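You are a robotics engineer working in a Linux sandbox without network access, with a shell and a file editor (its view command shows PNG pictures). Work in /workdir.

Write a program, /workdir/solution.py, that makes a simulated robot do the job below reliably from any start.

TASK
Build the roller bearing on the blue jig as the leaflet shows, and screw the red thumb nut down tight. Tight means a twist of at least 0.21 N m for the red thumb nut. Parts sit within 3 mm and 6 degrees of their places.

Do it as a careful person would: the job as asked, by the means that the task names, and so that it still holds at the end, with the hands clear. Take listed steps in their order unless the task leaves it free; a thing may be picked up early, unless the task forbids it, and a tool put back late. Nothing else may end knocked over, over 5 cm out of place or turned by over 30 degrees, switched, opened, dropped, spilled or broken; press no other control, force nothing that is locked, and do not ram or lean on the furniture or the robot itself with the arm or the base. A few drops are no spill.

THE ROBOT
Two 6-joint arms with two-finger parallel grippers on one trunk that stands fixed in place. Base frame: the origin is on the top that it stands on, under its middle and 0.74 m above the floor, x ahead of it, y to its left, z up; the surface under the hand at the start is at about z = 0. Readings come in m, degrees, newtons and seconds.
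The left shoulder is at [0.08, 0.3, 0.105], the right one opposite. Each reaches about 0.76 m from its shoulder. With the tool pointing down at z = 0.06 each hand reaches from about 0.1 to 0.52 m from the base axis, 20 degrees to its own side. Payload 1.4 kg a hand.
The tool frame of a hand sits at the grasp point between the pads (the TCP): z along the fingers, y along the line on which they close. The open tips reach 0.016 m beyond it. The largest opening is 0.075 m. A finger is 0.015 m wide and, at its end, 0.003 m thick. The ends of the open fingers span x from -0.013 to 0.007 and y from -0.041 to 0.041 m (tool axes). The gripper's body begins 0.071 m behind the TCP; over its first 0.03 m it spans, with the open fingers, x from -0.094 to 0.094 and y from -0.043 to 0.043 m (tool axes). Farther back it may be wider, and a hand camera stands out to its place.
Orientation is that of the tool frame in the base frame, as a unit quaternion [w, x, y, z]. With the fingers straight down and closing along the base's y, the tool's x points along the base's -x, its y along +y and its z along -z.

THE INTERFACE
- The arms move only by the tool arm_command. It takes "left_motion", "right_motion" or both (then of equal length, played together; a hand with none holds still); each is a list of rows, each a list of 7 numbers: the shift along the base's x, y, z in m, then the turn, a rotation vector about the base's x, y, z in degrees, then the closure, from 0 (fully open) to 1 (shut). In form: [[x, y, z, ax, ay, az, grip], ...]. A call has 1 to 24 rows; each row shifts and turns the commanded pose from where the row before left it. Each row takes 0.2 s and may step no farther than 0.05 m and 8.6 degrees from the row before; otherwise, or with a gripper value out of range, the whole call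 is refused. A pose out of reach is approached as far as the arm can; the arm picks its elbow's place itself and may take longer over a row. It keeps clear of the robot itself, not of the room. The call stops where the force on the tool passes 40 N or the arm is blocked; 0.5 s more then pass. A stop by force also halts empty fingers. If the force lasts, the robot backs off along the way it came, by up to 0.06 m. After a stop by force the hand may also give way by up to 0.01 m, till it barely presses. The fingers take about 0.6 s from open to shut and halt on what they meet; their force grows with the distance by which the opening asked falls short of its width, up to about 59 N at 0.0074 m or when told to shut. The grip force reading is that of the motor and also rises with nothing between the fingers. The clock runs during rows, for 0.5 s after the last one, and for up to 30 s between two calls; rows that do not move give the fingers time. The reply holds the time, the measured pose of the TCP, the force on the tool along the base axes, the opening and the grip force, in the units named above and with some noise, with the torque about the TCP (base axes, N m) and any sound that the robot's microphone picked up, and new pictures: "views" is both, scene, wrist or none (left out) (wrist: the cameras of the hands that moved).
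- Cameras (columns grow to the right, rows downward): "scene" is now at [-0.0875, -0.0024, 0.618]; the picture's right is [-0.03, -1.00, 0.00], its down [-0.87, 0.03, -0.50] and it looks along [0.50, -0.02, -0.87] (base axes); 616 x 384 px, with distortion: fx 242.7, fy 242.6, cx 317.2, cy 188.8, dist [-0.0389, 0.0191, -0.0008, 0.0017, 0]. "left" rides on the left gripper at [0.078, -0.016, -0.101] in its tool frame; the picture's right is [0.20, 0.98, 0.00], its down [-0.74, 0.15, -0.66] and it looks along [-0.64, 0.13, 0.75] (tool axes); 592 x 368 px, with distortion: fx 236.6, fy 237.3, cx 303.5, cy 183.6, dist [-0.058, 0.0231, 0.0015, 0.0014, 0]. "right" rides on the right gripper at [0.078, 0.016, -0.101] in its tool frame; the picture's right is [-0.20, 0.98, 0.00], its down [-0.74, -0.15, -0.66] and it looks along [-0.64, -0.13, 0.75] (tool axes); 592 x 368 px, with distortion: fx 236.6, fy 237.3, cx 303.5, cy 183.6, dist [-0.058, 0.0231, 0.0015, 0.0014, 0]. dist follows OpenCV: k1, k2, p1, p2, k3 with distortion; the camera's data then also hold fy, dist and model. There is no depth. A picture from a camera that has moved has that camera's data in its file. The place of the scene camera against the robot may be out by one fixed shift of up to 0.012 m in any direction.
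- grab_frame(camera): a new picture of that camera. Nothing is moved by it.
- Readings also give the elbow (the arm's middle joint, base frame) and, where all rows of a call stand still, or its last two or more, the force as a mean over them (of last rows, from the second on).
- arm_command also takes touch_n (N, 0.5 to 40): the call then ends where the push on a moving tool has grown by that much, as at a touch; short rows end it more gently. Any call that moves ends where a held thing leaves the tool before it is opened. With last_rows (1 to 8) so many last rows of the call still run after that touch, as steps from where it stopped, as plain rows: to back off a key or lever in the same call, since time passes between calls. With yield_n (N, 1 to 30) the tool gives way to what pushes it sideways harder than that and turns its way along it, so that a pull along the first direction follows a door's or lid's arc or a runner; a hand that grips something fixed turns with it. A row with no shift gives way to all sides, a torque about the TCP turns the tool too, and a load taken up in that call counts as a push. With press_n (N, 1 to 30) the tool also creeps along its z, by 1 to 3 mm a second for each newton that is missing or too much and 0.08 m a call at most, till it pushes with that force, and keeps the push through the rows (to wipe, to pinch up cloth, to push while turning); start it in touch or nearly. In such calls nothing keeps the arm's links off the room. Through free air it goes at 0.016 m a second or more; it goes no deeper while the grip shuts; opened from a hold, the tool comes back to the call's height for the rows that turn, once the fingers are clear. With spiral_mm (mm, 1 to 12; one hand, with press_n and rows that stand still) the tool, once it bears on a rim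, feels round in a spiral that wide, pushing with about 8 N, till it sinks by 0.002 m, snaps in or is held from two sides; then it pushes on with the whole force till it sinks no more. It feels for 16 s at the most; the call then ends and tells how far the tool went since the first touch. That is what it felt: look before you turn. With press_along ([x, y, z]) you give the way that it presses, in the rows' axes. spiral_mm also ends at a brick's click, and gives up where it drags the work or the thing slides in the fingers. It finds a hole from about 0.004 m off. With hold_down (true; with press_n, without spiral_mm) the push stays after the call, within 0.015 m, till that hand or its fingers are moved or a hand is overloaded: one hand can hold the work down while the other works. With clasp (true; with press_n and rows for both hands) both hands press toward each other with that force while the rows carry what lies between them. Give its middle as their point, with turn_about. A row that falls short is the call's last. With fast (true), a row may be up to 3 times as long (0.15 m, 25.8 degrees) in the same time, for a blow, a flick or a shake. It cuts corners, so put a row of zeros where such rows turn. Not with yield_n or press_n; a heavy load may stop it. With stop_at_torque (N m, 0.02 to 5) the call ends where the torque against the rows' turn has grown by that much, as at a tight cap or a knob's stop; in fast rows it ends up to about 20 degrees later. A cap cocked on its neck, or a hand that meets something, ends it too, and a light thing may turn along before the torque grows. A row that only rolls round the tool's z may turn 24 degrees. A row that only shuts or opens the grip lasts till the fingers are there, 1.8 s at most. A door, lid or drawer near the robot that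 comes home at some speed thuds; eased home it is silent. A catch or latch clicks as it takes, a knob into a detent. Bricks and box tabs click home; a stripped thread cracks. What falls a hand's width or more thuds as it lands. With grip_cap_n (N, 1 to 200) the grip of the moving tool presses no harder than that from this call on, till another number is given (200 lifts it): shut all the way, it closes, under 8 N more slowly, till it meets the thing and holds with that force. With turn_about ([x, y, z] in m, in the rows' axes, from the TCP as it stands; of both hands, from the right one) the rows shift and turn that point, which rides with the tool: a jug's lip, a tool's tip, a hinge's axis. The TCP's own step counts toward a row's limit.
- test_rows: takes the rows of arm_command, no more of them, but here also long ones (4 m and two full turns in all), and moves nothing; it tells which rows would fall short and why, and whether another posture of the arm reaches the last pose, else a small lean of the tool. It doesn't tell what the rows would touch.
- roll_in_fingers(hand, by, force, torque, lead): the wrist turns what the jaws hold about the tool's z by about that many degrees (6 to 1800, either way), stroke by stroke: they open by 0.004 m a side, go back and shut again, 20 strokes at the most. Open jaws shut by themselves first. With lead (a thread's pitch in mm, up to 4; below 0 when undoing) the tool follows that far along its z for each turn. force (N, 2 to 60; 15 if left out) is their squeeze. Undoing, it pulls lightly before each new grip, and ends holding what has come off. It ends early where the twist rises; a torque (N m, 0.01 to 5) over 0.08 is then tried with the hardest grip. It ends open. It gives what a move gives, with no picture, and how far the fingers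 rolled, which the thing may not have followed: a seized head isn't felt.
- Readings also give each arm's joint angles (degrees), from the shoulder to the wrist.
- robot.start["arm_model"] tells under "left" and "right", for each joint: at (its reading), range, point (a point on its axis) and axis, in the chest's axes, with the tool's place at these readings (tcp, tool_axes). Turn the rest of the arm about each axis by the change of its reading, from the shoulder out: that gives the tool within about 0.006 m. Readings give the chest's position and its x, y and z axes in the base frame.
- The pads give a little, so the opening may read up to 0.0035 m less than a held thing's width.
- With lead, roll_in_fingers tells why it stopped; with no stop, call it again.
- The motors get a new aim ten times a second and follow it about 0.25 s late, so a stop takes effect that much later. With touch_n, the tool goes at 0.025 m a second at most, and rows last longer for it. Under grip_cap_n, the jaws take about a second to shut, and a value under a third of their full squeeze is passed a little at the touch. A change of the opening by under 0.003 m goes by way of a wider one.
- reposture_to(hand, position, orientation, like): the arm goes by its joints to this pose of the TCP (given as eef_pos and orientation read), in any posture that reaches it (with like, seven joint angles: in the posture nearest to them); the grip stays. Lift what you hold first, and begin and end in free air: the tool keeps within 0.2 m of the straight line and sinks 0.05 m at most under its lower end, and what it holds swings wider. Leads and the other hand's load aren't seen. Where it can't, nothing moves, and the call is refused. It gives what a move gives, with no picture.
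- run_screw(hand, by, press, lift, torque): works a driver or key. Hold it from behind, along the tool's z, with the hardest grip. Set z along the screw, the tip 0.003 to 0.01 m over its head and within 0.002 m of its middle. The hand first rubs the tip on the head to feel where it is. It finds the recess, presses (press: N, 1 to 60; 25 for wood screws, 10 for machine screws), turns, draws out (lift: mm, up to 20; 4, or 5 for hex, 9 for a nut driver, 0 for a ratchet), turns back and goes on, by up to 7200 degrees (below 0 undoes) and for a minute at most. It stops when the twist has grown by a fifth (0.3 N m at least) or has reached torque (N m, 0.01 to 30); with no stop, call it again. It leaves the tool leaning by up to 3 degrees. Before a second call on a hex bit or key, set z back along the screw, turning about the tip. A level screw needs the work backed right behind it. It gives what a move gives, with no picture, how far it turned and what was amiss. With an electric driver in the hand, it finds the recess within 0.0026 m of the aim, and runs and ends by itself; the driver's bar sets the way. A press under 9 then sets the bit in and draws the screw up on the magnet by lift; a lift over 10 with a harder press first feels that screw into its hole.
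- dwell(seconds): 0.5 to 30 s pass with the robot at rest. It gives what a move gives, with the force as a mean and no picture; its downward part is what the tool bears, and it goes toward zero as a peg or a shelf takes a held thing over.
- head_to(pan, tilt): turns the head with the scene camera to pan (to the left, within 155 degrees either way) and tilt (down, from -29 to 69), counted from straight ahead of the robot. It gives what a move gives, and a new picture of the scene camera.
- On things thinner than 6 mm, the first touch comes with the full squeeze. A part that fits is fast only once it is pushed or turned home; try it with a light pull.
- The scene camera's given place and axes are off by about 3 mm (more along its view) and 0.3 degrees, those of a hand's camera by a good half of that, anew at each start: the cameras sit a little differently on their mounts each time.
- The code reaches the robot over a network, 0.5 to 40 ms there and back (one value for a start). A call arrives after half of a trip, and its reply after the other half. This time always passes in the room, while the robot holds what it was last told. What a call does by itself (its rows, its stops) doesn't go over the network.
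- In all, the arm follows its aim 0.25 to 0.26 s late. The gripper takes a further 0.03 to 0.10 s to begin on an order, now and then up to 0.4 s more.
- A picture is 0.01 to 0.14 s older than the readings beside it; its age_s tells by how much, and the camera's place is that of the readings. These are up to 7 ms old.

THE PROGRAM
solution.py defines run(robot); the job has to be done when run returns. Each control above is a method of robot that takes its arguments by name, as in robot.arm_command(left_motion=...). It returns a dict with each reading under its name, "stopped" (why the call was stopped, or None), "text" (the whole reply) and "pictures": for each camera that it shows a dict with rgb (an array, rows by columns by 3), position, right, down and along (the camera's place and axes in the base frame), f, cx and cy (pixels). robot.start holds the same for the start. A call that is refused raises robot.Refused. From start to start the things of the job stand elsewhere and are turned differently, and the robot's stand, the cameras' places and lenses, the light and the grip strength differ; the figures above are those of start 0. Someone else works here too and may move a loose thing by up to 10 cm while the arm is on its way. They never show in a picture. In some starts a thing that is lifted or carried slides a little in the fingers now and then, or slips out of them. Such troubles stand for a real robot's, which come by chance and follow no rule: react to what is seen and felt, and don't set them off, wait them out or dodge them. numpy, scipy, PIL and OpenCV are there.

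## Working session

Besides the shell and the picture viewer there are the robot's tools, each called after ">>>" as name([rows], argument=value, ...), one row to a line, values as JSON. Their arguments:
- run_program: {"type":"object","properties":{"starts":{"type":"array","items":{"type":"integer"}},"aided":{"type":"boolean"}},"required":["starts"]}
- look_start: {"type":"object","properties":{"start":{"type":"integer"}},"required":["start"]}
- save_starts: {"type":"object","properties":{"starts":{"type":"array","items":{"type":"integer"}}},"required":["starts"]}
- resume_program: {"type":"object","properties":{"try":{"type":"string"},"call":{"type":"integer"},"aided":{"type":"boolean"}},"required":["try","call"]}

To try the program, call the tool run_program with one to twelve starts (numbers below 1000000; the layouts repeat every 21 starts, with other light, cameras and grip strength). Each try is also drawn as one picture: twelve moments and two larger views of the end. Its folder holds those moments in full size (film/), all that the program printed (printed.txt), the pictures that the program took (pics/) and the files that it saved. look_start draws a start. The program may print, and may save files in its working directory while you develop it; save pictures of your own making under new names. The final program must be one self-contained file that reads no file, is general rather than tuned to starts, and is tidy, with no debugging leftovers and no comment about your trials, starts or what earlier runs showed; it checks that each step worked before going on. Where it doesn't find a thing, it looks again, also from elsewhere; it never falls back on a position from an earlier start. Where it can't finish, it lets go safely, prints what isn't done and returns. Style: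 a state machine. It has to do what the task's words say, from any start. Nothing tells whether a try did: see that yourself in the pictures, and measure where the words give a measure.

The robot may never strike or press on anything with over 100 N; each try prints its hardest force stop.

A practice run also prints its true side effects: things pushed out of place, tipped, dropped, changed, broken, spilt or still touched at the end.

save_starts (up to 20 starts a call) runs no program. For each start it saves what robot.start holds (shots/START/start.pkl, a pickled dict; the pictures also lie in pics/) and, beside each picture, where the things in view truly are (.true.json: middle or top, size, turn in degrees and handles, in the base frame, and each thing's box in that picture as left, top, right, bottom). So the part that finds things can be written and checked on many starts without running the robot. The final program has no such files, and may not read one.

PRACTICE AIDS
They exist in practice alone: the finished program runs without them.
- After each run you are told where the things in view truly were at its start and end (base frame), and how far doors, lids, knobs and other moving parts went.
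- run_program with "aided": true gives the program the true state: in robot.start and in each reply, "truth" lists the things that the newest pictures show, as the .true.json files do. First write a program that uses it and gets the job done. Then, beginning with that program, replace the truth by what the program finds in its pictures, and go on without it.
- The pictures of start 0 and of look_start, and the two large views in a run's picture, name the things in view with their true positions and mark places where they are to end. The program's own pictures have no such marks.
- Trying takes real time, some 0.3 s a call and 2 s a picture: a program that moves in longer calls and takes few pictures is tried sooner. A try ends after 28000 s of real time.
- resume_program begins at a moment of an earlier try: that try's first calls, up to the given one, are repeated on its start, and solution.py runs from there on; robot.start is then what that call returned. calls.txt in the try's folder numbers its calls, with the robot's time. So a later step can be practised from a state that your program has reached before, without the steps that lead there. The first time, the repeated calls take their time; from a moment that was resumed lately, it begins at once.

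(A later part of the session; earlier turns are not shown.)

```bash
cd /workdir && cat src/k_hand.py src/l_bench.py
```

```text
# --------------------------------------------------------------------------
# A hand with its camera and what it holds
# --------------------------------------------------------------------------

PAD = np.array([0.0, 0.0, 11 * MM])
MOUNT_DOUBT = np.array([1.7 * MM] * 3 + [0.17 * DEG] * 3)
WRIST_RESERVE = 1.2 * DEG
SWUNG = [1, 3, 4]


def grip_pose(kind, pitch, side=1):
    """The pose of the tool in the frame of a part that it holds."""
    R = tool_axes(0.0, pitch)
    lowest = ((finger_blocks(0.0)[0] - PAD) @ R.T)[:, 2].min()
    return Pose(kind.pinch * [1, side, 1] - UP * lowest - R @ PAD, R)


def part_points(kind):
    return np.vstack([circle_edge(r, z, STEEL, 12).points for r, z in
                      ((kind.radius, 0), (kind.radius / 2, 0), (kind.radius, kind.height))])


class Hand:
    """An arm, its camera and the part in its fingers.

    bias moves the calibrated pose of the tool to where the last picture put it;
    held is the pose of the part in the tool's frame.
    """

    def __init__(self, robot, name):
        self.name, self.arm = name, Arm(robot, name)
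        self.told_mount = forward(name, self.arm.q).inv() @ View(robot.start["pictures"][name]).told
        self.eye = Eye(name, self.told_mount)
        self.bias, self.mounts, self.bench_colour = Pose(), [], BENCH_GREEN
        self.part = self.held = self.width = None

    @property
    def tool(self):
        return self.bias @ self.eye.tool(*self.arm.state)

    @property
    def part_pose(self):
        return self.tool @ self.held

    def hold(self, part, held):
        self.part, self.held = part, held
        self.arm.load = (part.kind.mass, held.to_world(UP * part.kind.height / 2)) if part else NO_LOAD

    def points(self, opening=None):
        points = hand_points(self.arm.opening if opening is None else opening)
        return np.vstack([points, self.held.to_world(part_points(self.part.kind))]) if self.part else points

    def view(self):
        """The picture that came with the last move."""
        view = View(self.arm.reply["pictures"][self.name], self.eye.camera(self.arm.state))
        colour = view.bench_colour()
        self.bench_colour = self.bench_colour if colour is None else colour
        hide_hand(view, self.eye.tool(*self.arm.state), self.arm.opening)
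        return view.balance(self.bench_colour)

    def check_mount(self):
        """Measure the camera's seat on the hand by the open fingers in its picture."""
        view, fingers = self.view(), finger_shape(self.arm.opening)
        view.pose, view.hidden = self.told_mount, view.hidden * 0
        fit = fit_outline(view, lambda eye: fingers, Pose(), MOUNT_DOUBT, pivot=view.pose.p, reaches=(6, 4, 2.5, 1.5, 1.5))
        if fit.support > 0.85:
            self.mounts.append(self.told_mount.twist_to(fit.pose.inv() @ self.told_mount))
            self.eye.first_mount = self.told_mount.nudged(np.median(self.mounts, axis=0))

    def measure_held(self, view, pose, doubt):
        """Fit the part in the fingers; doubt is along and about the tool's axes, in mm and degrees."""
        tool = self.tool
        spread = np.kron(np.eye(2), tool.R) * doubt * np.repeat([MM, DEG], 3)
        return fit_outline(view, self.part.kind.close, pose, spread, pivot=tool.to_world(PAD))

    def posture(self, tool, exact=True):
        """The posture that puts the tool at a pose; None if the arm cannot take it."""
        if exact:
            q = self.eye.posture(self.bias.inv() @ tool, 0, self.arm.load)
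        else:
            q = inverse(self.name, tool)
            q = None if q is None else q - self.eye.x[:6]
        return q if joint_room(q) > (0 if exact else WRIST_RESERVE) else None

    def raised(self, tool, height, exact=True):
        """The posture with the tool so much higher, leaning outward if the wrist needs that."""
        pad = Pose(tool.to_world(PAD))
        across = unit(np.cross(pad.p - arm_base(self.name), UP))
        for lean in np.arange(0, 0.01 + abs(height) * 0.3 / MM, 1.5) * DEG:
            for sign in (1, -1):
                q = self.posture(pad.nudged(np.r_[UP * height, across * lean * sign]) @ pad.inv() @ tool, exact)
                if joint_room(q) > min(WRIST_RESERVE, height * 0.1 * DEG / MM):
                    return q
        return None

    def shaft(self, tool, heights, pace=GENTLE):
        """Legs along the vertical through a pose of the tool, by way of these heights above it."""
        heights = [h for a, b in zip(heights, heights[1:]) for h in np.linspace(a, b, 2 + int(abs(b - a) / 0.019))[1:]]
        legs = [(self.raised(tool, height), pace) for height in heights]
        if any(q is None for q, _ in legs):
            raise Setback(f"the {self.name} arm cannot go straight up or down there")
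        return legs

    def swung(self, point, goal):
        """Turns of shoulder and wrist that bring a point that rides on the tool to goal."""
        links, turn = self.arm.links, np.zeros(6)
        start = self.eye.tool(links, 0, self.arm.load)
        local = self.tool.to_local(point)
        for _ in range(3):
            now = self.eye.tool(links + turn, 0, self.arm.load).to_world(local)
            slope = joint_twists(self.name, links + turn, now)[:3, SWUNG]
            turn[SWUNG] += np.linalg.solve(slope, goal - point - (now - start.to_world(local)))
        return turn

    def trim(self, point, goal, tolerances):
        """Bring a point to goal by shoulder, wrist pitch and wrist yaw, each within its tolerance in m.

        Returns how far the wrist had to move it.
        """
        turn, limits = self.swung(point, goal), np.full(6, np.inf)
        levers = np.linalg.norm(joint_twists(self.name, self.arm.q, point)[:3, SWUNG], axis=0)
        limits[SWUNG] = tolerances / levers
        if joint_room(self.arm.links + turn) < -1 * DEG or np.abs(turn[3:]).max() > 4 * DEG:
            raise Setback(f"the {self.name} hand is too far off its place")
        self.arm.trim(self.arm.links + turn, limits)
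        return np.linalg.norm((turn[SWUNG] * levers)[1:])


# --------------------------------------------------------------------------
# What is known of the bench
# --------------------------------------------------------------------------

ROUGH_SIGHT = np.array([0.02] * 3 + [0.06] * 3)
FINE_SIGHT = np.array([3 * MM] * 3 + [1 * DEG] * 3)
NEARBY = 0.12
POCKET_ORDER = (0, 6, 3, 9, 1, 7, 4, 10, 2, 8, 5, 11)
STEPS = (INNER, CAGE) + (ROLLER,) * POCKETS + (OUTER, ANGLE, DISC, NUT)


class Bench:
    """The jig, the tray, the leaflet, the loose parts and those that are built in.

    The poses of the built parts are given in the jig's frame.
    """

    def __init__(self, jig, tray, leaflet, eyes):
        self.marks = [Mark(jig, jig_shape)] + ([Mark(tray, tray_shape)] if tray else [])
        self.leaflet, self.head = leaflet, HeadEye()
        self.calibration = Calibration(eyes + [self.head] + self.marks)
        self.loose, self.built = [], []

    @property
    def jig(self):
        return self.marks[0].pose

    @property
    def next_kind(self):
        return STEPS[len(self.built)] if len(self.built) < len(STEPS) else None

    def built_part(self, kind):
        return next((part for part in self.built if part.kind is kind), None)

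    def seat(self, kind):
        """Where the next part of a kind belongs, in the jig's frame."""
        place = np.zeros(3)
        if kind is ROLLER:
            cage, inner = self.built_part(CAGE).pose, self.built_part(INNER).pose
            pocket = POCKET_ORDER[sum(part.kind is ROLLER for part in self.built)]
            out = cage.to_world(heading(pocket * POCKET_STEP) * (PITCH_RADIUS + 0.2 * MM)) - inner.p
            place = inner.p + unit(out) * max(np.linalg.norm(out), PITCH_RADIUS + 0.3 * MM)
        elif kind in (CAGE, OUTER):
            place = self.built_part(INNER).pose.p
        return np.array([place[0], place[1], kind.seat])

    def standing(self):
        """Every part with its pose in the base frame."""
        return [(part, part.pose) for part in self.loose] + [(part, self.jig @ part.pose) for part in self.built]

    def covers(self, without=None):
        return [(pose, part.kind.tube) for part, pose in self.standing() if part is not without]

    def taken(self, place):
        """Whether something other than a loose part stands at a place."""
        on_plate = any((np.abs(mark.pose.to_local(place)[:2]) < half + 4 * MM).all()
                       for mark, half in zip(self.marks, (PLATE_HALF, TRAY_HALF)))
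        ahead, aside, _ = self.leaflet.to_local(place)
        on_robot = any((np.abs(place - arm_base(hand))[:2] < [0.045, 0.107]).all() for hand in SIDE)
        return on_plate or on_robot or np.linalg.norm(place) < TRUNK_FOOT or (ahead > 0 and abs(aside) < LEAFLET_HALF * (1 + 4 * ahead))

    def space(self, fine=False, without=None, floor=-0.01):
        """The obstacles: all the parts if fine, else a level above them."""
        space = Space(floor if fine else CLUTTER_TOP)
        space.add_leaflet(self.leaflet, 0.01)
        if fine:
            for mark, half in zip(self.marks, (PLATE_HALF, TRAY_HALF)):
                space.add_slab(mark.pose, half, PLATE_TOP)
            for tube in (POST, STUD):
                space.add_column(self.jig.p, tube[1], tube[3])
            for part in self.loose:
                if part is not without:
                    space.add_column(part.pose.p, part.kind.radius, part.kind.height)
        else:
            space.add_column(self.jig.p, OUTER.radius, OUTER.seat + OUTER.height)
            space.add_column(self.jig.p, INNER.radius, DISC.seat + DISC.height)
            space.add_column(self.jig.p, NUT.radius, STUD[3])
        return space

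    def sight(self, eye, state, view, covers=(), rough=False):
        """Check a camera against the jig and the tray, and set the view's pose right."""
        covers, on_jig = self.covers() + list(covers), None
        for mark in self.marks[::-1]:
            near = [cover for cover in covers if flat_distance(cover[0].p, mark.pose.p) < 0.2]
            fit = (fit_outline(view, mark.shape, mark.pose, ROUGH_SIGHT, 0.035, covers=near, reaches=(8, 5, 3, 2, 1.5, 1.5)) if rough
                   else fit_outline(view, mark.shape, mark.pose, FINE_SIGHT, covers=near, reaches=(4, 2, 1.5, 1.5)))
            if fit.support > 0.8 and fit.count > (50 if rough else 30):
                on_jig = self.calibration.add(eye, state, mark, view, fit)
        view.pose = on_jig or eye.camera(state)

    def in_plain_sight(self, view, part):
        rim = circle_edge(part.kind.radius, part.kind.height, STEEL, 12).points + part.pose.p
        return view.shows(view.project(rim), 4).all() and not any(
            behind(pose.to_local(rim), pose.to_local(view.pose.p), tube).any() for pose, tube in self.covers(part))

    def refresh(self, view, middle, half=NEARBY):
        """Bring the loose parts around middle up to date with a view; returns the known ones in it."""
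        seen = []
        for part in [part for part in self.loose if flat_distance(part.pose.p, middle) < half]:
            fit = fit_part(view, part.kind, part.pose.p, 10 * MM)
            if convincing(fit, part.kind):
                part.pose = upright(fit.pose)
                seen.append(part)
            elif self.in_plain_sight(view, part):
                self.loose.remove(part)

        def taken(place):
            return self.taken(place) or any(flat_distance(place, part.pose.p) < part.kind.radius + 8 * MM for part in self.loose)

        self.add(find_parts(view, self.wanted(), middle, (half, half), taken))
        return seen

    def forget(self, part):
        self.loose = [other for other in self.loose if other is not part]

    def watch_built(self, view, covers):
        """Follow the small shifts of the inner ring and the cage on the jig."""
        for part in self.built[:2] if len(self.built) <= 2 + POCKETS else []:
            pose = self.jig @ part.pose
            spread = np.array([0.5 * MM, 0.5 * MM, 0.1 * MM, 1e-3, 1e-3, 2 * DEG if part.kind.turn else 1e-4])
            fit = fit_outline(view, part.kind.shape, pose, spread, reaches=(2.5, 1.5, 1.5),
                              covers=covers + [(self.jig, POST), (self.jig, STUD)] + [c for c in self.covers(part) if c[1] is not CAGE.tube])
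            if fit.support > 0.6 and fit.count > 25:
                part.pose = upright(self.jig.inv() @ fit.pose, part.pose.p[2])

    def wanted(self):
        return [kind for kind in KINDS if kind in STEPS[len(self.built):]]

    def add(self, parts):
        """Take in newly seen parts; there is but one of each kind, except for the rollers."""
        for part in parts:
            rivals = [other for other in self.loose if other.kind is part.kind is not ROLLER]
            if all(part.merit > min(other.merit, 0.9) for other in rivals):
                self.loose = [other for other in self.loose if other not in rivals] + [part]
        self.loose = distinct(self.loose)
```

```bash
cd /workdir && cat src/m_plan.py src/h_arm.py
```

```text
# --------------------------------------------------------------------------
# Choosing hands, grips and places
# --------------------------------------------------------------------------

CARRY_LEVEL = CLUTTER_TOP + 0.015
OVER_STUD = STUD[3] + 0.012
YAWS = np.arange(0, 360, 15) * DEG
PITCHES = np.array([0, 5, -5, 10, -10, 15, -15, 22, -22, 30, 40, 50]) * DEG
PITCH_COST, DETOUR_COST = 1 / (8 * DEG), 2.0
LET_GO = 6 * MM


def park_posture(name):
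    swing = SIDE[name] * 100 * DEG
    return inverse(name, Pose(arm_base(name) * [1, 1, 0] + heading(swing) * 0.28 + UP * 0.15, tool_axes(swing, 10 * DEG)))


@dataclass(eq=False)
class Stand:
    """Where a hand takes or leaves a part: the part's pose, and the posture high above."""

    pose: Pose
    above: np.ndarray
    cost: float


@dataclass(eq=False)
class Move:
    """A part's way to the jig or, if spot is given, to a better place on the bench."""

    hand: Hand
    part: Part
    grip: Pose
    pick: Stand
    cost: float
    spot: np.ndarray = None


def cheapest(options):
    return min(filter(None, options), key=lambda option: option.cost, default=None)


def best_stand(hand, space, poses, grip, opening, rise, least, dislike=lambda pose: 0.0):
    """Of the poses of a part held by grip, the one that the hand serves best; None if none."""
    options, points = [], hand_points(opening)
    for pose in poses:
        q = hand.posture(pose @ grip, exact=False)
        if q is not None:
            cramped = max(0.0, 1 - joint_room(q) / (6 * DEG))
            options.append((0.1 * q[5] ** 2 + 0.3 * cramped + dislike(pose), pose, q))
    best = None
    for cost, pose, q in sorted(options, key=lambda option: option[0]):
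        if best and cost > best.cost:
            break
        tool = pose @ grip
        gap = space.gap(tool.to_world(points) + UP * np.array([0, 0.012, 0.03])[:, None, None]).min()
        cost += 2 * max(0.0, 1 - gap / (2.5 * least))
        if gap > least and (best is None or cost < best.cost):
            above = hand.raised(tool, rise, exact=False)
            if above is not None and space.room(hand.name, [q, above], points[points[:, 2] < -0.06]) > 0.01:
                best = Stand(pose, above, cost)
    return best


def yaws_of(kind, yaw):
    return yaw + np.arange(0, 2 * np.pi - 0.01, kind.turn) if kind.turn else YAWS


def grips_of(kind):
    for pitch in PITCHES:
        for side in (1, -1) if kind.pinch[1] else (1,):
            yield abs(pitch) * PITCH_COST, grip_pose(kind, pitch, side)


class Planner:
    """Works out how the parts get from the bench to the jig."""

    def __init__(self, bench, hands):
        self.bench, self.hands = bench, hands

    @property
    def builder(self):
        return min(self.hands, key=lambda hand: flat_distance(arm_base(hand.name), self.bench.jig.p))

    def other(self, hand):
        return next(other for other in self.hands if other is not hand)

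    def space(self, hand, fine=False, without=None):
        """The obstacles for a hand; it works among the parts only while the other is parked."""
        space, other = self.bench.space(fine, without), self.other(hand)
        space.add_arm(other.name, park_posture(other.name) if fine else other.arm.q)
        return space

    def taking(self, hand, part, pose, grip, near=None):
        """The stand for taking a part that is at pose, turned about like near if that is given."""
        yaws = yaws_of(part.kind, pose.yaw)
        yaws = yaws if near is None else [min(yaws, key=lambda yaw: abs(wrap(yaw - near.yaw)))]
        return best_stand(hand, self.space(hand, True, part), [Pose(pose.p, rot_z(yaw)) for yaw in yaws], grip,
                          part.kind.widths[0], CARRY_LEVEL, 3 * MM if near is None else 1.5 * MM)

    def leaving(self, hand, part, spot, grip):
        return best_stand(hand, self.space(hand, True, part), [Pose(spot, rot_z(yaw)) for yaw in YAWS], grip,
                          part.kind.widths[2] + LET_GO, CARRY_LEVEL, 3 * MM)

    def entering(self, hand, kind, grip):
        """The stand for building a part in; its pose is the one at which the part enters."""
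        jig = self.bench.jig
        place = jig.to_world(self.bench.seat(kind) * [1, 1, 0] + UP * kind.entry)
        out = unit((place - jig.p) * [1, 1, 0]) * (kind is ROLLER)
        return best_stand(hand, self.space(hand, True), [Pose(place, rot_z(yaw)) for yaw in yaws_of(kind, jig.yaw)], grip,
                          kind.widths[2] + LET_GO, OVER_STUD - kind.entry, 1.5 * MM,
                          lambda pose: 0.4 * (out @ out - pose.R[:, 0] @ out))

    def entries(self, kind):
        """(cost, hand, grip) of the ways to build a part in, cheapest first."""
        found = []
        for hand in self.hands:
            for cost, grip in grips_of(kind):
                stand = self.entering(hand, kind, grip)
                found += [(cost + stand.cost, hand, grip)] if stand else []
        return sorted(found, key=lambda entry: entry[0])

    def direct(self, entries, parts, limit, pose=None):
        """The cheapest move, under limit, of one of the parts straight to the jig."""
        best = None
        for cost, hand, grip in entries:
            for part in parts:
                pick = cost < limit and self.taking(hand, part, pose or part.pose, grip)
                if pick and cost + pick.cost < limit:
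                    best = Move(hand, part, grip, pick, cost + pick.cost)
                    limit = best.cost - 0.1
        return best

    def spots(self, part):
        """Free places on the bench for a part, those that suit the builder first."""
        grid = block(np.arange(0.12, 0.56, 0.015), np.arange(-0.6, 0.6, 0.015), [4 * MM])
        space = self.bench.space(True, part, floor=-1.0)
        for name in SIDE:
            space.add_column(arm_base(name), 0.12, 0.1)
        space.add_leaflet(self.bench.leaflet, 0.07)
        free = space.gap(grid) - part.kind.radius
        reach = np.hypot(*(grid - arm_base(self.builder.name))[:, :2].T)
        cost = np.maximum(0, 1 - free / 0.04) * 2 + ((reach - 0.3) / 0.17) ** 4
        keep = (free > 0.02) & (reach > 0.18) & (reach < 0.48)
        return grid[keep] * [1, 1, 0], cost[keep]

    def relay(self, part, hands):
        """The cheapest move of a part to a spot from which it goes to the jig with ease."""
        spots, costs = self.spots(part)
        best = None
        for hand in hands:
            for cost, grip in grips_of(part.kind):
                pick = (best is None or cost / 4 < best.cost) and self.taking(hand, part, part.pose, grip)
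                if not pick:
                    continue
                reach = spots - arm_base(hand.name)
                fits = [k for k in np.argsort(costs + np.hypot(*(spots - part.pose.p)[:, :2].T))
                        if hand.raised(Pose(spots[k], rot_z(np.arctan2(reach[k, 1], reach[k, 0]))) @ grip, 0.0, False) is not None]
                for k in fits[:12:3]:
                    stand = self.leaving(hand, part, spots[k], grip)
                    if stand:
                        best = cheapest([best, Move(hand, part, grip, pick, cost / 4 + pick.cost + stand.cost + costs[k], spots[k])])
                        break
        return best

    def next_move(self, busy):
        """The next move; the hand that is busy brings over what it can before it makes way."""
        kind = self.bench.next_kind
        parts = [part for part in self.bench.loose if part.kind is kind]
        entries = self.entries(kind)
        if not entries:
            return None
        limit = entries[0][0] + DETOUR_COST
        mine = self.direct([entry for entry in entries if entry[1] is busy], parts, limit)
        if mine:
            return mine
        stranded = [part for part in parts if not part.brought and not self.direct(entries, [part], limit)]
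        if busy is not self.builder:
            for part in stranded:
                move = self.relay(part, [busy])
                if move and (move.cost < 2 or len(stranded) == len(parts)):
                    return move
        return (self.direct(entries, parts, limit) or next(filter(None, (self.relay(part, self.hands) for part in stranded)), None)
                or self.direct(entries, parts, np.inf))

    def sighting_postures(self, hand, count):
        """Postures from which the hand's camera sees the marks, chosen to tell most about the arm."""
        space, points, options = self.space(hand), hand_points(FULL_OPENING), []
        for mark in self.bench.marks:
            out = unit((mark.pose.p - arm_base(hand.name)) * [1, 1, 0])
            for yaw, lean, tilt, distance in np.array(np.meshgrid((-90, -45, 0, 45, 90), (0, 25), (-12, 12), (0.2, 0.29))).reshape(4, -1).T:
                R = rot_vec((np.cross(out, UP) * lean + out * tilt) * DEG) @ tool_axes(np.arctan2(out[1], out[0]) + yaw * DEG)
                q = inverse(hand.name, Pose(mark.pose.p - R @ hand.eye.mount.to_world(UP * distance), R))
                if joint_room(q) > 3 * DEG and space.room(hand.name, [q], points) > 0.025:
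                    slope = hand.eye.slopes((q, np.zeros(6), NO_LOAD), mark.pose.p)[0] * Eye.DOUBT
                    options.append((q, slope / np.repeat([2 * MM * distance / 0.2, 0.5 * DEG], 3)[:, None]))
        known, chosen = np.eye(len(Eye.DOUBT)), []
        while options and len(chosen) < count:
            q, slope = options.pop(np.argmax([np.linalg.slogdet(known + s.T @ s)[1] for _, s in options]))
            known += slope.T @ slope
            chosen.append(q)
        return sorted(chosen, key=lambda q: q[5])


# --------------------------------------------------------------------------
# Moving an arm
# --------------------------------------------------------------------------

FULL_OPENING = 0.075
PLAY = np.array([0.17, 0.05, 0.05, 0.06, 0.12, 0.18]) * DEG
DRAG = np.array([0.33, 0.1, 0.85, 0.75, 0.75, 0.65]) * DEG
DRAG_PER_TORQUE = np.array([0, 0.12, 0, 0, 0, 0]) * DEG
STIFFNESS = np.array([80, 80, 80, 10, 10, 10])
BRISK, GENTLE, SLOW = 0.045, 0.021, 0.005


class Setback(Exception):
    """Something did not go as planned; the job takes stock and goes on."""


class Arm:
    """One arm in terms of its motors' angles.

    Friction holds each joint short of its aim, so the aim is set ahead by a
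    lead that is learnt on the way.  side tells on which side of its play each
    joint rests; goals are postures of the links, which lag by that play.
    """

    def __init__(self, robot, name):
        self.robot, self.name = robot, name
        self.reply = robot.start
        self.q = joints_of_reply(name, self.reply)
        self.aim, self.side, self.load, self.grip = None, np.zeros(6), NO_LOAD, 0.0
        self.learnt = np.zeros((2, 6))

    @property
    def opening(self):
        return self.reply[self.name + "_gripper_width"]

    @property
    def links(self):
        return self.q - PLAY * self.side

    @property
    def state(self):
        return self.q, self.side, self.load

    def note(self, reply, passed=()):
        """Take in a reply, after a move through the postures passed."""
        self.reply = reply
        for q in list(passed) + [joints_of_reply(self.name, reply)]:
            self.side = np.clip(self.side + (q - self.q) / PLAY, -1, 1)
            self.q = q

    def lead(self, q, way):
        """How far the aim lies ahead of q for joints that go that way (1 or -1; 0 to rest)."""
        own = weight_torques(self.name, q)
        drag = DRAG + DRAG_PER_TORQUE * np.abs(own) + (self.learnt[0] - self.learnt[1]) / 2
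        return way * drag + self.learnt.mean(0) - (weight_torques(self.name, q, self.load) - own) / STIFFNESS

    def learn(self, goal, way):
        miss = np.clip(goal - self.q, -0.8 * DEG, 0.8 * DEG)
        self.learnt = np.clip(self.learnt + 0.3 * miss * np.array([way > 0, way < 0]), -1.2 * DEG, 1.2 * DEG)

    def fix_aim(self):
        """Make the aim known again, after a call that ended at a place of its own choice."""
        self.aim = self.q + self.lead(self.q, 0)
        tool = forward(self.name, self.aim)
        x, y, z, w = Rotation.from_matrix(tool.R).as_quat()
        self.note(self.robot.reposture_to(hand=self.name, position=tool.p.tolist(), orientation=[w, x, y, z],
                                          like=reading_of_joints(self.name, self.aim)))

    def send(self, aims, grips=None, passed=(), look=False, **options):
        """Play a row for each aim; raises Setback if the call ends early."""
        poses = [forward(self.name, q) for q in [self.aim] + aims]
        grips = grips or [self.grip] * len(aims)
        rows = [[*(a.twist_to(b) / np.repeat([1, DEG], 3)).tolist(), float(grip)]
                for a, b, grip in zip(poses, poses[1:], grips)]
        self.aim, self.grip = aims[-1], grips[-1]
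        for first in range(0, len(rows), 24):
            if look and first + 24 >= len(rows):
                options["views"] = "wrist"
            reply = self.robot.arm_command(**{self.name + "_motion": rows[first:first + 24]}, **options)
            stop = reply["stopped"] or next((key for key in reply if "out of reach" in key), None)
            if stop:
                self.aim = None
                self.note(reply)
                raise Setback(f"the {self.name} arm stopped: {stop}")
        self.note(reply, passed)

    def rows_to(self, a, b, pace=BRISK):
        """Aims from a (left out) to b, each within the limits of a row."""
        count = 1
        while True:
            aims = [a + (b - a) * k / count for k in range(count + 1)]
            poses = [forward(self.name, q) for q in aims]
            steps = np.linalg.norm(np.reshape([p.twist_to(n) for p, n in zip(poses, poses[1:])], (-1, 2, 3)), axis=2)
            excess = (steps / [pace, 8.4 * DEG]).max()
            if excess <= 1:
                return aims[1:]
            count = max(count + 1, int(count * excess))

    def follow(self, legs, opening=None, settle=1, look=False, open_first=False):
        """Go by straight joint moves through legs, a list of (posture, pace).

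        After settle rows of rest the aim is drawn back, which stops all creep.
        """
        if self.aim is None:
            self.fix_aim()
        aims, passed, way, run = [self.aim] * (1 + open_first), [self.q], np.zeros(6), np.zeros(6)
        for links, pace in legs:
            q = passed[-1]
            step = links - q + PLAY * np.where(way, way, self.side)
            way = np.where(np.abs(step) > 0.1 * DEG, np.sign(step), way)
            goal = np.where(np.abs(step) > 0.1 * DEG, links + PLAY * way, q)
            run = np.where(run * (goal - q) > 0, run, 0) + goal - q
            start = q + self.lead(q, way)
            if pace < BRISK and np.abs(start - aims[-1]).max() > 1 * DEG:
                aims += self.rows_to(aims[-1], start)
            aims += self.rows_to(aims[-1], goal + self.lead(goal, way), pace)
            passed.append(goal)
        if settle:
            aims += aims[-1:] * settle + [goal + self.lead(goal, 0.2 * way)]
        grips = None if opening is None else [1 - opening / FULL_OPENING] * (len(aims) - 1)
        self.send(aims[1:], grips, passed[1:-1], look)
        return goal, way * (np.abs(run) > 0.7 * DEG)

    def trim(self, links, tolerance):
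        """Inch the joints toward links till each is within its tolerance; they move in jerks."""
        push, last = np.zeros(6), np.zeros(6)
        for _ in range(8):
            way = np.sign(links - self.links) * (np.abs(links - self.links) > tolerance)
            if not way.any():
                break
            push = np.where(way == last, push + 0.1 * DEG, -0.05 * DEG)
            goal, last = np.where(way, links + PLAY * way, self.q), way
            aim = goal + self.lead(goal, way) + way * push
            self.send([aim, aim, goal + self.lead(goal, 0)])

    def set_opening(self, opening, look=False):
        self.send([self.aim], [1 - opening / FULL_OPENING], look=look)
```

```bash
cd /workdir && cat src/j_parts.py src/d_shapes.py src/c_fit.py
```

```text
# --------------------------------------------------------------------------
# The loose parts
# --------------------------------------------------------------------------


@dataclass(eq=False)
class Kind:
    """A kind of part.  Lengths are given in mm."""

    name: str
    shape: object   # its outline, see fit_outline
    cue: object     # its colour against the bench
    mass: float
    size: tuple     # radius and height
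    face: tuple     # bore, radius and height of the flat ring by which it is spotted
    beside: tuple   # radii between which the bench shows around that ring
    pinch: tuple    # where the fingertips hold it: ahead of its axis, beside it, above its foot
    widths: tuple   # the opening on the way to it, the least and the most when it is held
    levels: tuple   # its foot above the jig's plate: where it enters, is let go, and is seated
    turn: float = 0.0   # after what turn it looks the same; 0 if it is round
    close: object = None   # its outline from close by, if that differs

    def __post_init__(self):
        for name in ("size", "face", "beside", "pinch", "widths", "levels"):
            setattr(self, name, np.array(getattr(self, name)) * MM)
        self.close = self.close or self.shape
        self.radius, self.height = self.size
        self.tube = (max(self.face[0] - 1 * MM, 0.0), self.radius, 0.0, self.height)
        self.entry, self.release, self.seat = self.levels + PLATE_TOP


INNER = Kind("inner ring", inner_ring_shape, STEEL, 0.29, (32.5, 31), (23, 28.5, 31), (35, 42),
             (0, 0, 11.5), (75, 53, 60), (44.5, 0, 0))
CAGE = Kind("cage", cage_shape, BRASS, 0.15, (41.5, 27), (32, 43, 12), (54, 62),
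            (27.4, 0, 9), (75, 57, 67), (5, 0, 0), POCKET_STEP)
ROLLER = Kind("roller", roller_shape, STEEL, 0.035, (7.5, 25), (0, 6, 25), (11, 17),
              (0, 0, 15.5), (32, 10, 16), (28, 17.5, 5), close=held_roller_shape)
OUTER = Kind("outer ring", outer_ring_shape, STEEL, 0.47, (50, 36), (45, 49.5, 36), (53, 59),
             (0, 47.2, 20), (26, 1.5, 8), (30, 12, 0))
ANGLE = Kind("angle ring", angle_ring_shape, STEEL, 0.14, (32.5, 14), (23, 30, 12), (36, 43),
             (0, 0, 6.8), (75, 50, 66), (44.5, 31, 31))
DISC = Kind("clamp disc", disc_shape, BLACK, 0.17, (27, 10), (6, 23, 8), (32, 38),
            (0, 0, 2.2), (72, 48, 55), (69, 45, 45))
NUT = Kind("thumb nut", nut_shape, RED, 0.03, (16, 16), (5, 14, 12), (24, 30),
           (0, 0, 3.5), (50, 26, 34), (69, 69, 55))
KINDS = (OUTER, CAGE, INNER, ANGLE, DISC, NUT, ROLLER)


class Part:
    """A part as it was last seen; pose is that of the middle of its foot."""

    def __init__(self, kind, pose, merit=1.0):
        self.kind, self.pose, self.merit, self.brought = kind, pose, merit, False


def spot(view, kind, middle, half, most):
    """The places in a view, best first, where the colours suggest a kind of part."""
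    plan = Plan(view, kind.face[2], middle, half)
    level = plan.rgb @ kind.cue
    inside, beside = plan.ring(*kind.face[:2]), plan.ring(*kind.beside)
    shares = [plan.total(1, kernel) for kernel in (inside, beside)]
    step = plan.mean(level, inside, 0.01) - plan.mean(level, beside, 0.01)
    score = step * ramp(plan.mean(plan.bench(), beside, 0.01), 0.15, 0.45) * (np.minimum(*shares) > 0.4)
    return plan.peaks(score, 0.04, max(kind.radius / 2, 0.012), most)


def fit_part(view, kind, place, search=4 * MM):
    """The best fit of a part that stands on the bench near place."""
    pose = Pose(place)
    if kind.turn:
        shifts = grid_shifts(search + 2 * MM, 1.5 * MM)
        pose = max((Pose(place, rot_z(turn)) for turn in np.arange(0, kind.turn, 5 * DEG)),
                   key=lambda p: match_scores(view, kind.shape(p.to_local(view.pose.p)).moved(p), shifts).max())
    depth = 1.5 * MM if kind.radius > 0.02 else 0.1 * MM
    spread = np.array([8 * MM, 8 * MM, depth, 0.005, 0.005, 0.1 if kind.turn else 1e-4])
    return fit_outline(view, kind.shape, pose, spread, search, reaches=(2.5, 1.5, 1.5))


def convincing(fit, kind):
    return fit.support > (0.85 if kind is ROLLER else 0.72) and fit.count >= 14


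def find_parts(view, kinds, middle, half, taken):
    """The parts of these kinds that a view shows around middle; taken(place) rules a place out."""
    found = []
    for kind in kinds:
        places = [place for place, _ in spot(view, kind, middle, half, 40) if not taken(place)]
        if kind is ROLLER:
            places = [p for p in places if all(flat_distance(p, big.pose.p) > big.kind.radius + 0.012 for big in found)]
        for place in places[:20 if kind is ROLLER else 3]:
            fit = fit_part(view, kind, place)
            if convincing(fit, kind):
                found.append(Part(kind, upright(fit.pose), fit.support * min(1, fit.count / 24)))
    return distinct(found)


def distinct(parts):
    """Of parts that would stand in the same place, the one that was seen best."""
    kept = []
    for part in sorted(parts, key=lambda p: (p.kind is ROLLER, -p.merit)):
        if all(flat_distance(part.pose.p, other.pose.p) > part.kind.radius + other.kind.radius for other in kept):
            kept.append(part)
    return kept


# --------------------------------------------------------------------------
# What the things look like.  Each frame has its origin in the middle of the
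# thing's foot; a tube is (bore, radius, foot, top).
# --------------------------------------------------------------------------

STEEL = np.array([1.0, -0.9, 0.5])
DARK = np.array([-0.3, -0.4, -0.3])
BLACK = np.array([0.5, -1.4, 0.5])
BLUE = np.array([-0.1, -0.9, 1.0])
BRASS = np.array([0.8, 0.1, -0.9])
ORANGE = np.array([0.9, -0.3, -0.6])
RED = np.array([0.6, -0.6, 0.0])
ANY = np.zeros(3)
PAPER = np.array([0.8, -0.5, 0.3])

PLATE_HALF, PLATE_TOP = 70 * MM, 12 * MM
POST = (0.0, 21.9 * MM, PLATE_TOP, 56.5 * MM)
STUD = (0.0, 4 * MM, POST[3], 81 * MM)
TRAY_HALF, TRAY_PITCH, TRAY_HOLE = np.array([64.4, 85.6]) * MM, 42 * MM, 7.7 * MM
LEAFLET_HALF, LEAFLET_SLANT, LEAFLET_LEAN, LEAFLET_DEPTH = 0.217, 0.31, 30 * DEG, 0.19
POCKETS = 12
POCKET_STEP = 2 * np.pi / POCKETS
PITCH_RADIUS, POCKET_RADIUS = 36.75 * MM, 8.4 * MM
CAGE_BASE = (33.2 * MM, 41.5 * MM, 0.0, 5 * MM)
CAGE_TOP = 26 * MM


def unhidden(edges, eye, tubes):
    for tube in tubes:
        edges = edges[~behind(edges.points, eye, tube, -0.5 * MM)]
    return edges


def near_half(radius, z, cue, count, eye, far=False, bore=False, span=0.85):
    """The arc of a circle that is turned toward the eye, or the rest of it."""
    half = np.arccos(min(radius / max(np.hypot(eye[0], eye[1]), 1e-6), 1.0))
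    half = (np.pi - half if far else half) * span
    return circle_edge(radius, z, cue, count, bore, np.arctan2(eye[1], eye[0]) + far * np.pi - half, 2 * half)


def flanks(radius, foot, top, cue, count, eye):
    """The two lines along which a cylinder's side turns away from the eye."""
    half = np.arccos(min(radius / max(np.hypot(eye[0], eye[1]), 1e-6), 1.0))
    a, b = (heading(np.arctan2(eye[1], eye[0]) + s * half) for s in (-1, 1))
    return (line_edge(a * radius + UP * foot, a * radius + UP * top, a, cue, count)
            + line_edge(b * radius + UP * foot, b * radius + UP * top, b, cue, count))


def slab_shape(half, cue, eye):
    edges = []
    for k in range(4):
        out, side = heading(k * np.pi / 2), heading((k + 1) * np.pi / 2) * (half[1 - k % 2] - 5 * MM)
        near = eye @ out > half[k % 2]
        middle = out * (half[k % 2] - 0.4 * MM) + UP * 0.9 * MM if near else out * half[k % 2] + UP * (PLATE_TOP - 0.5 * MM)
        edges.append(line_edge(middle - side, middle + side, out, cue, 30))
    return joined(edges)


def plate_shape(eye):
    return unhidden(slab_shape([PLATE_HALF] * 2, BLUE, eye), eye, [(0.0, POST[1] + 3 * MM, 0.0, POST[3] + 3 * MM)])


def jig_shape(eye):
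    post = (near_half(POST[1] - 0.4 * MM, POST[3] - 1.6 * MM, DARK, 24, eye, far=True)
            + flanks(POST[1], POST[2] + 8 * MM, POST[3] - 3 * MM, DARK, 8, eye))
    return plate_shape(eye) + post[~behind(post.points, eye, STUD, 1.5 * MM)]


def tray_shape(eye):
    hole = circle_edge(TRAY_HOLE, PLATE_TOP, np.array([0.7, 0.3, 0.0]), 12, bore=True)
    holes = [hole.moved(Pose(np.array([i, j, 0]) * TRAY_PITCH)) for i in (-1, 0, 1) for j in (-1.5, -0.5, 0.5, 1.5)]
    return joined(holes + [slab_shape(TRAY_HALF, ORANGE, eye)])


def leaflet_corners():
    rise = np.array([np.sin(LEAFLET_LEAN), 0, np.cos(LEAFLET_LEAN)]) * LEAFLET_SLANT
    left, right = np.array([0, LEAFLET_HALF, 0]), np.array([0, -LEAFLET_HALF, 0])
    return np.array([left, right, right + rise, left + rise, left + [LEAFLET_DEPTH, 0, 0], right + [LEAFLET_DEPTH, 0, 0]])


def leaflet_shape(eye):
    left, right, top_right, top_left = leaflet_corners()[:4]
    return (line_edge(left, right, (-1, 0, 0), PAPER, 40)
            + line_edge(right, (right + top_right) / 2, (0, -1, 0), PAPER, 12)
            + line_edge(left, (left + top_left) / 2, (0, 1, 0), PAPER, 12))


def finger_shape(opening):
    edges = []
    for s in (1, -1):
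        def at(x, y, z):
            return np.array([x * MM, s * (opening / 2 + y * MM), z * MM])
        edges += [line_edge(at(-8.8, 0, 12), at(-24.5, 0, -8), (0, -s, 0), DARK, 14),
                  line_edge(at(6.33, 3.36, 10), at(6.33, 6.55, -8), (0, s, 0), DARK, 14),
                  line_edge(at(5.58, 0.8, 16), at(5.58, 1.8, 16), UP, DARK, 3)]
    return joined(edges)


FINGER_SECTIONS = np.array([(16.5, -3, 6, 2.5), (11, -10, 6.5, 3.3), (-12, -28, 7, 7), (-52, -52, 9, 24), (-71, -62, 9, 24)]) * MM


def finger_blocks(opening):
    """The corners of the convex pieces of both fingers, in the tool's frame."""
    return [np.array([(x, s * (opening / 2 + y), z) for z, x0, x1, thick in FINGER_SECTIONS[k:k + 2]
                      for x in (x0, x1) for y in (0, thick)])
            for s in (1, -1) for k in range(len(FINGER_SECTIONS) - 1)]


def block(x, y, z):
    return np.array([(a, b, c) for a in x for b in y for c in z], float)


HAND_BODY = block((-0.094, 0.012), (-0.066, 0.066), (-0.13, -0.066))


def in_cage(points):
    r = np.hypot(points[..., 0], points[..., 1])
    turn = wrap(np.arctan2(points[..., 1], points[..., 0]), POCKET_STEP)
    in_pocket = r * r + PITCH_RADIUS ** 2 - 2 * r * PITCH_RADIUS * np.cos(turn) < POCKET_RADIUS ** 2
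    return (r > CAGE_BASE[0]) & (r < CAGE_BASE[1]) & ((points[..., 2] <= CAGE_BASE[3]) | ~in_pocket)


def prong_corner(radius, sign):
    """A corner of the prong that stands on the x axis."""
    pocket = np.arccos((radius ** 2 + PITCH_RADIUS ** 2 - POCKET_RADIUS ** 2) / (2 * radius * PITCH_RADIUS))
    return radius * heading(sign * (POCKET_STEP / 2 - pocket))


def cage_shape(eye):
    """The cage's outline against what lies behind it; a pocket lies on its x axis."""
    bore, radius, _, floor = CAGE_BASE
    top = UP * CAGE_TOP
    edges = [near_half(radius, 0.0, BRASS, 40, eye), near_half(radius, floor, BRASS, 40, eye, far=True),
             near_half(bore, floor, BRASS, 40, eye, bore=True)]
    for k in range(POCKETS):
        frame = Pose(R=rot_z((k + 0.5) * POCKET_STEP))
        corners = frame.to_world(np.array([prong_corner(r, s) for r in (bore, radius) for s in (-1, 1)]))
        aside = unit(np.cross(UP, corners.mean(0) - eye))
        for s in (-1, 1):
            corner = corners[np.argmax(corners @ aside * s)]
            edges.append(line_edge(corner + UP * (floor + 2 * MM), corner + top, aside * s, BRASS, 7))
        edges.append(line_edge(corners[0] + top, corners[1] + top, -frame.R[:, 0], BRASS, 2))
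        edges.append(line_edge(corners[2] + top, corners[3] + top, frame.R[:, 0], BRASS, 4))
    edges = joined(edges)
    beside = edges.points + 1.5 * MM * edges.out
    levels = (np.linspace(0, CAGE_TOP, 19)[:, None] - beside[:, 2]) / (eye[2] - beside[:, 2])
    return edges[~in_cage(beside + levels[..., None] * (eye - beside)).any(0)]


def inner_ring_shape(eye):
    flange = unhidden(near_half(32.2 * MM, 4.7 * MM, STEEL, 20, eye, span=0.7), eye, [(0, 29.3 * MM, 0, 31 * MM)])
    return flange + circle_edge(28.5 * MM, 30.7 * MM, STEEL, 48) + circle_edge(22.6 * MM, 30.3 * MM, STEEL, 40, bore=True)


def angle_ring_shape(eye):
    return near_half(32.2 * MM, 4.5 * MM, STEEL, 40, eye, span=1.3) + circle_edge(22.5 * MM, 13.5 * MM, STEEL, 40, bore=True)


def outer_ring_shape(eye):
    return circle_edge(49.5 * MM, 35.5 * MM, STEEL, 72) + circle_edge(44.4 * MM, 35 * MM, STEEL, 72, bore=True)


def roller_shape(eye):
    return circle_edge(7.27 * MM, 24.4 * MM, STEEL, 24)


def held_roller_shape(eye):
    """In the fingers a roller mirrors them and the jig, so only its silhouette is of use."""
    return (near_half(7.55 * MM, 24.25 * MM, ANY, 16, eye, far=True, span=0.8) + flanks(7.55 * MM, 2 * MM, 20 * MM, ANY, 10, eye)
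            + near_half(7.55 * MM, 0.75 * MM, ANY, 20, eye, span=0.95))


def disc_shape(eye):
    return near_half(27 * MM, 9 * MM, BLACK, 40, eye, far=True, span=1) + near_half(27 * MM, 2 * MM, BLACK, 24, eye)


def nut_shape(eye):
    return (near_half(15.9 * MM, 15.7 * MM, STEEL, 26, eye, far=True, span=1) + flanks(16 * MM, 3 * MM, 14 * MM, RED, 4, eye)
            + near_half(16 * MM, 0.5 * MM, RED, 16, eye) + circle_edge(4 * MM, 15.8 * MM, -DARK, 12, bore=True))


# --------------------------------------------------------------------------
# Fitting outlines to pictures
# --------------------------------------------------------------------------


class Outline:
    """Edge points of a body, the way along the edge and out of it at each, and a
    cue: the colour weights by which the inside should exceed the outside, or
    zeros if any change of colour will do."""

    def __init__(self, points, along, out, cue):
        self.points = np.asarray(points, float).reshape(-1, 3)
        self.along, self.out, self.cue = (np.broadcast_to(a, self.points.shape) for a in (along, out, cue))

    def fields(self):
        return self.points, self.along, self.out, self.cue

    def __add__(self, other):
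        return joined([self, other])

    def __getitem__(self, keep):
        return Outline(*(a[keep] for a in self.fields()))

    def __len__(self):
        return len(self.points)

    def moved(self, pose):
        return Outline(pose.to_world(self.points), self.along @ pose.R.T, self.out @ pose.R.T, self.cue)


def joined(outlines):
    return Outline(*(np.vstack(parts) for parts in zip(*(outline.fields() for outline in outlines))))


def circle_edge(radius, z, cue, count, bore=False, start=0.0, span=2 * np.pi):
    a = start + (np.arange(count) + 0.5) * span / count
    out = np.c_[np.cos(a), np.sin(a), 0 * a]
    return Outline(out * radius + UP * z, np.cross(UP, out), -out if bore else out, cue)


def line_edge(a, b, out, cue, count):
    a, b = np.array(a, float), np.array(b, float)
    return Outline(a + np.outer((np.arange(count) + 0.5) / count, b - a), unit(b - a), np.array(out, float), cue)


def behind(points, eye, tube, margin=0.0):
    """Which points a tube (bore, radius, foot, top) about the z axis hides from the eye."""
    bore, radius, foot, top = tube
    d = eye - points
    dz = np.where(np.abs(d[:, 2]) < 1e-9, 1e-9, d[:, 2])
    ends = np.sort(np.c_[foot - margin - points[:, 2], top + margin - points[:, 2]] / dz[:, None], axis=1).clip(0, 1)
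    nearest = -(points[:, :2] * d[:, :2]).sum(1) / ((d[:, :2] ** 2).sum(1) + 1e-12)
    steps = np.c_[ends, np.clip(nearest, ends[:, 0], ends[:, 1])]
    r = np.linalg.norm(points[:, None, :2] + steps[..., None] * d[:, None, :2], axis=2)
    return (ends[:, 1] > ends[:, 0]) & (r[:, 2] < radius + margin) & (r.max(1) > bore - margin)


def in_picture(view, edges):
    """Pixels and outward normals of edges that are given in the base frame."""
    pixels = view.project(edges.points)
    along = unit(view.project(edges.points + 1e-4 * edges.along) - pixels)
    normal = np.c_[along[:, 1], -along[:, 0]]
    out = view.project(edges.points + 1e-4 * edges.out) - pixels
    return pixels, normal * np.where((normal * out).sum(1) < 0, -1, 1)[:, None]


def contrast(step, cue):
    return np.where(cue.any(-1), (step * cue).sum(-1), 0.6 * np.linalg.norm(step, axis=-1))


def edge_steps(view, pixels, normal, cue, reach):
    """Where along each normal the cued colour step lies, and how strong it is."""
    pitch = 0.25
    along = np.arange(-reach - 1, reach + 1.01, pitch)
    colour = view.sample(pixels[:, None] + normal[:, None] * along[None, :, None], True)
    step, along = contrast(colour[:, :-6] - colour[:, 6:], cue[:, None]), along[3:-3]
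    peak = (step[:, 1:-1] >= step[:, :-2]) & (step[:, 1:-1] > step[:, 2:])
    k = (np.where(peak, step[:, 1:-1], 0) * (1 - 0.4 * (along[1:-1] / reach) ** 2)).argmax(1) + 1
    rows = np.arange(len(k))
    a, b, c = step[rows, k - 1], step[rows, k], step[rows, k + 1]
    shift = np.clip((a - c) / np.minimum(2 * (a - 2 * b + c), -1e-9), -1, 1)
    return along[k] + pitch * shift, np.where(peak[rows, k - 1], b, 0)


FAINT_STEP, CLEAR_STEP = 0.025, 0.10


def match_scores(view, edges, shifts, gap=1.2):
    """How well edges in the base frame match the picture after each of the shifts."""
    normal = in_picture(view, edges)[1] * gap
    pixels = view.project(edges.points[None] + shifts[:, None])
    step = contrast(view.sample(pixels - normal) - view.sample(pixels + normal), edges.cue)
    seen = view.shows(pixels)
    return (np.tanh(step / CLEAR_STEP) * seen).sum(1) / np.maximum(seen.sum(1), 0.5 * len(edges))


def grid_shifts(radius, pitch, a=(1.0, 0, 0), b=(0, 1.0, 0)):
    steps = np.arange(-np.ceil(radius / pitch), np.ceil(radius / pitch) + 1) * pitch
    i, j = (g.ravel() for g in np.meshgrid(steps, steps))
    keep = np.hypot(i, j) <= radius + 0.5 * pitch
    return np.outer(i[keep], a) + np.outer(j[keep], b)


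class Fit:
    """A body's pose as one picture shows it; support is the share of its visible
    edges that were found, information the weight of the twist about pivot."""

    def __init__(self, pose, support=0.0, count=0, information=None, edges=None):
        self.pose, self.support, self.count, self.information, self.edges = pose, support, count, information, edges


def fit_outline(view, shape, pose, spread, search=0.0, prior=None, pivot=None, covers=(), reaches=(3, 2, 1.5, 1.5)):
    """Fit shape (eye -> Outline, in the body's frame) to a view, starting at pose.

    spread holds the doubt about the prior pose (shift, then turn about pivot, in
    the base frame, or a matrix whose columns are the doubtful twists); search
    is how far to look sideways first; covers are (pose, tube) that hide edges.
    """
    prior = prior or pose
    pivot = Pose(prior.p if pivot is None else pivot)
    spread = np.diag(spread) if np.ndim(spread) == 1 else spread

    def edges_at(body):
        edges = shape(body.to_local(view.pose.p)).moved(body)
        for frame, tube in covers:
            edges = edges[~behind(frame.to_local(edges.points), frame.to_local(view.pose.p), tube, 1.5 * MM)]
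        return edges

    def body_at(twist):
        return pivot.nudged(twist) @ pivot.inv() @ prior

    edges = edges_at(pose)
    if len(edges) < 6:
        return Fit(pose)
    if search:
        pixel = np.linalg.norm(edges.points.mean(0) - view.pose.p) / view.focal[0]
        shifts = grid_shifts(search, max(pixel, search / 25))
        scores = match_scores(view, edges[::1 + len(edges) // 150], shifts)
        pose = pose.shifted(shifts[np.argmax(scores - 0.1 * (shifts ** 2).sum(1) / search ** 2)])
    x = np.linalg.lstsq(spread, pivot.twist_to(pose @ prior.inv() @ pivot), rcond=1e-6)[0]
    for reach in reaches:
        body = body_at(spread @ x)
        edges = edges_at(body)
        if len(edges) >= 6:
            pixels, normal = in_picture(view, edges)
            seen = view.shows(pixels)
            edges, pixels, normal = edges[seen], pixels[seen], normal[seen]
        if len(edges) < 6:
            return Fit(pose)
        offset, strength = edge_steps(view, pixels, normal, edges.cue, reach)
        trust = np.clip((strength - FAINT_STEP) / (CLEAR_STEP - FAINT_STEP), 0, 1)
        lever = edges.points - (pivot.p + (spread @ x)[:3])
        pull = np.stack([((view.project(edges.points + 1e-5 * e) - pixels) * normal).sum(1) / 1e-5 for e in np.eye(3)], 1)
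        slope = np.c_[pull, np.cross(lever, pull)]
        jacobian, step = slope @ spread, np.zeros(len(x))
        noise = 0.25 * np.sqrt(max(1.0, len(edges) / 30))
        for width in (reach, reach / 2, 0.5, 0.4):
            weight = trust / (1 + ((offset - jacobian @ step) / width) ** 2) / noise ** 2
            step = np.linalg.solve(jacobian.T @ (weight[:, None] * jacobian) + np.eye(len(x)),
                                   jacobian.T @ (weight * offset) - x)
        x = x + step
    found = (strength > FAINT_STEP) & (np.abs(offset - jacobian @ step) < 0.8)
    return Fit(body_at(spread @ x), float(found.mean()), int(found.sum()),
               slope.T @ (weight[:, None] * slope), edges)
```

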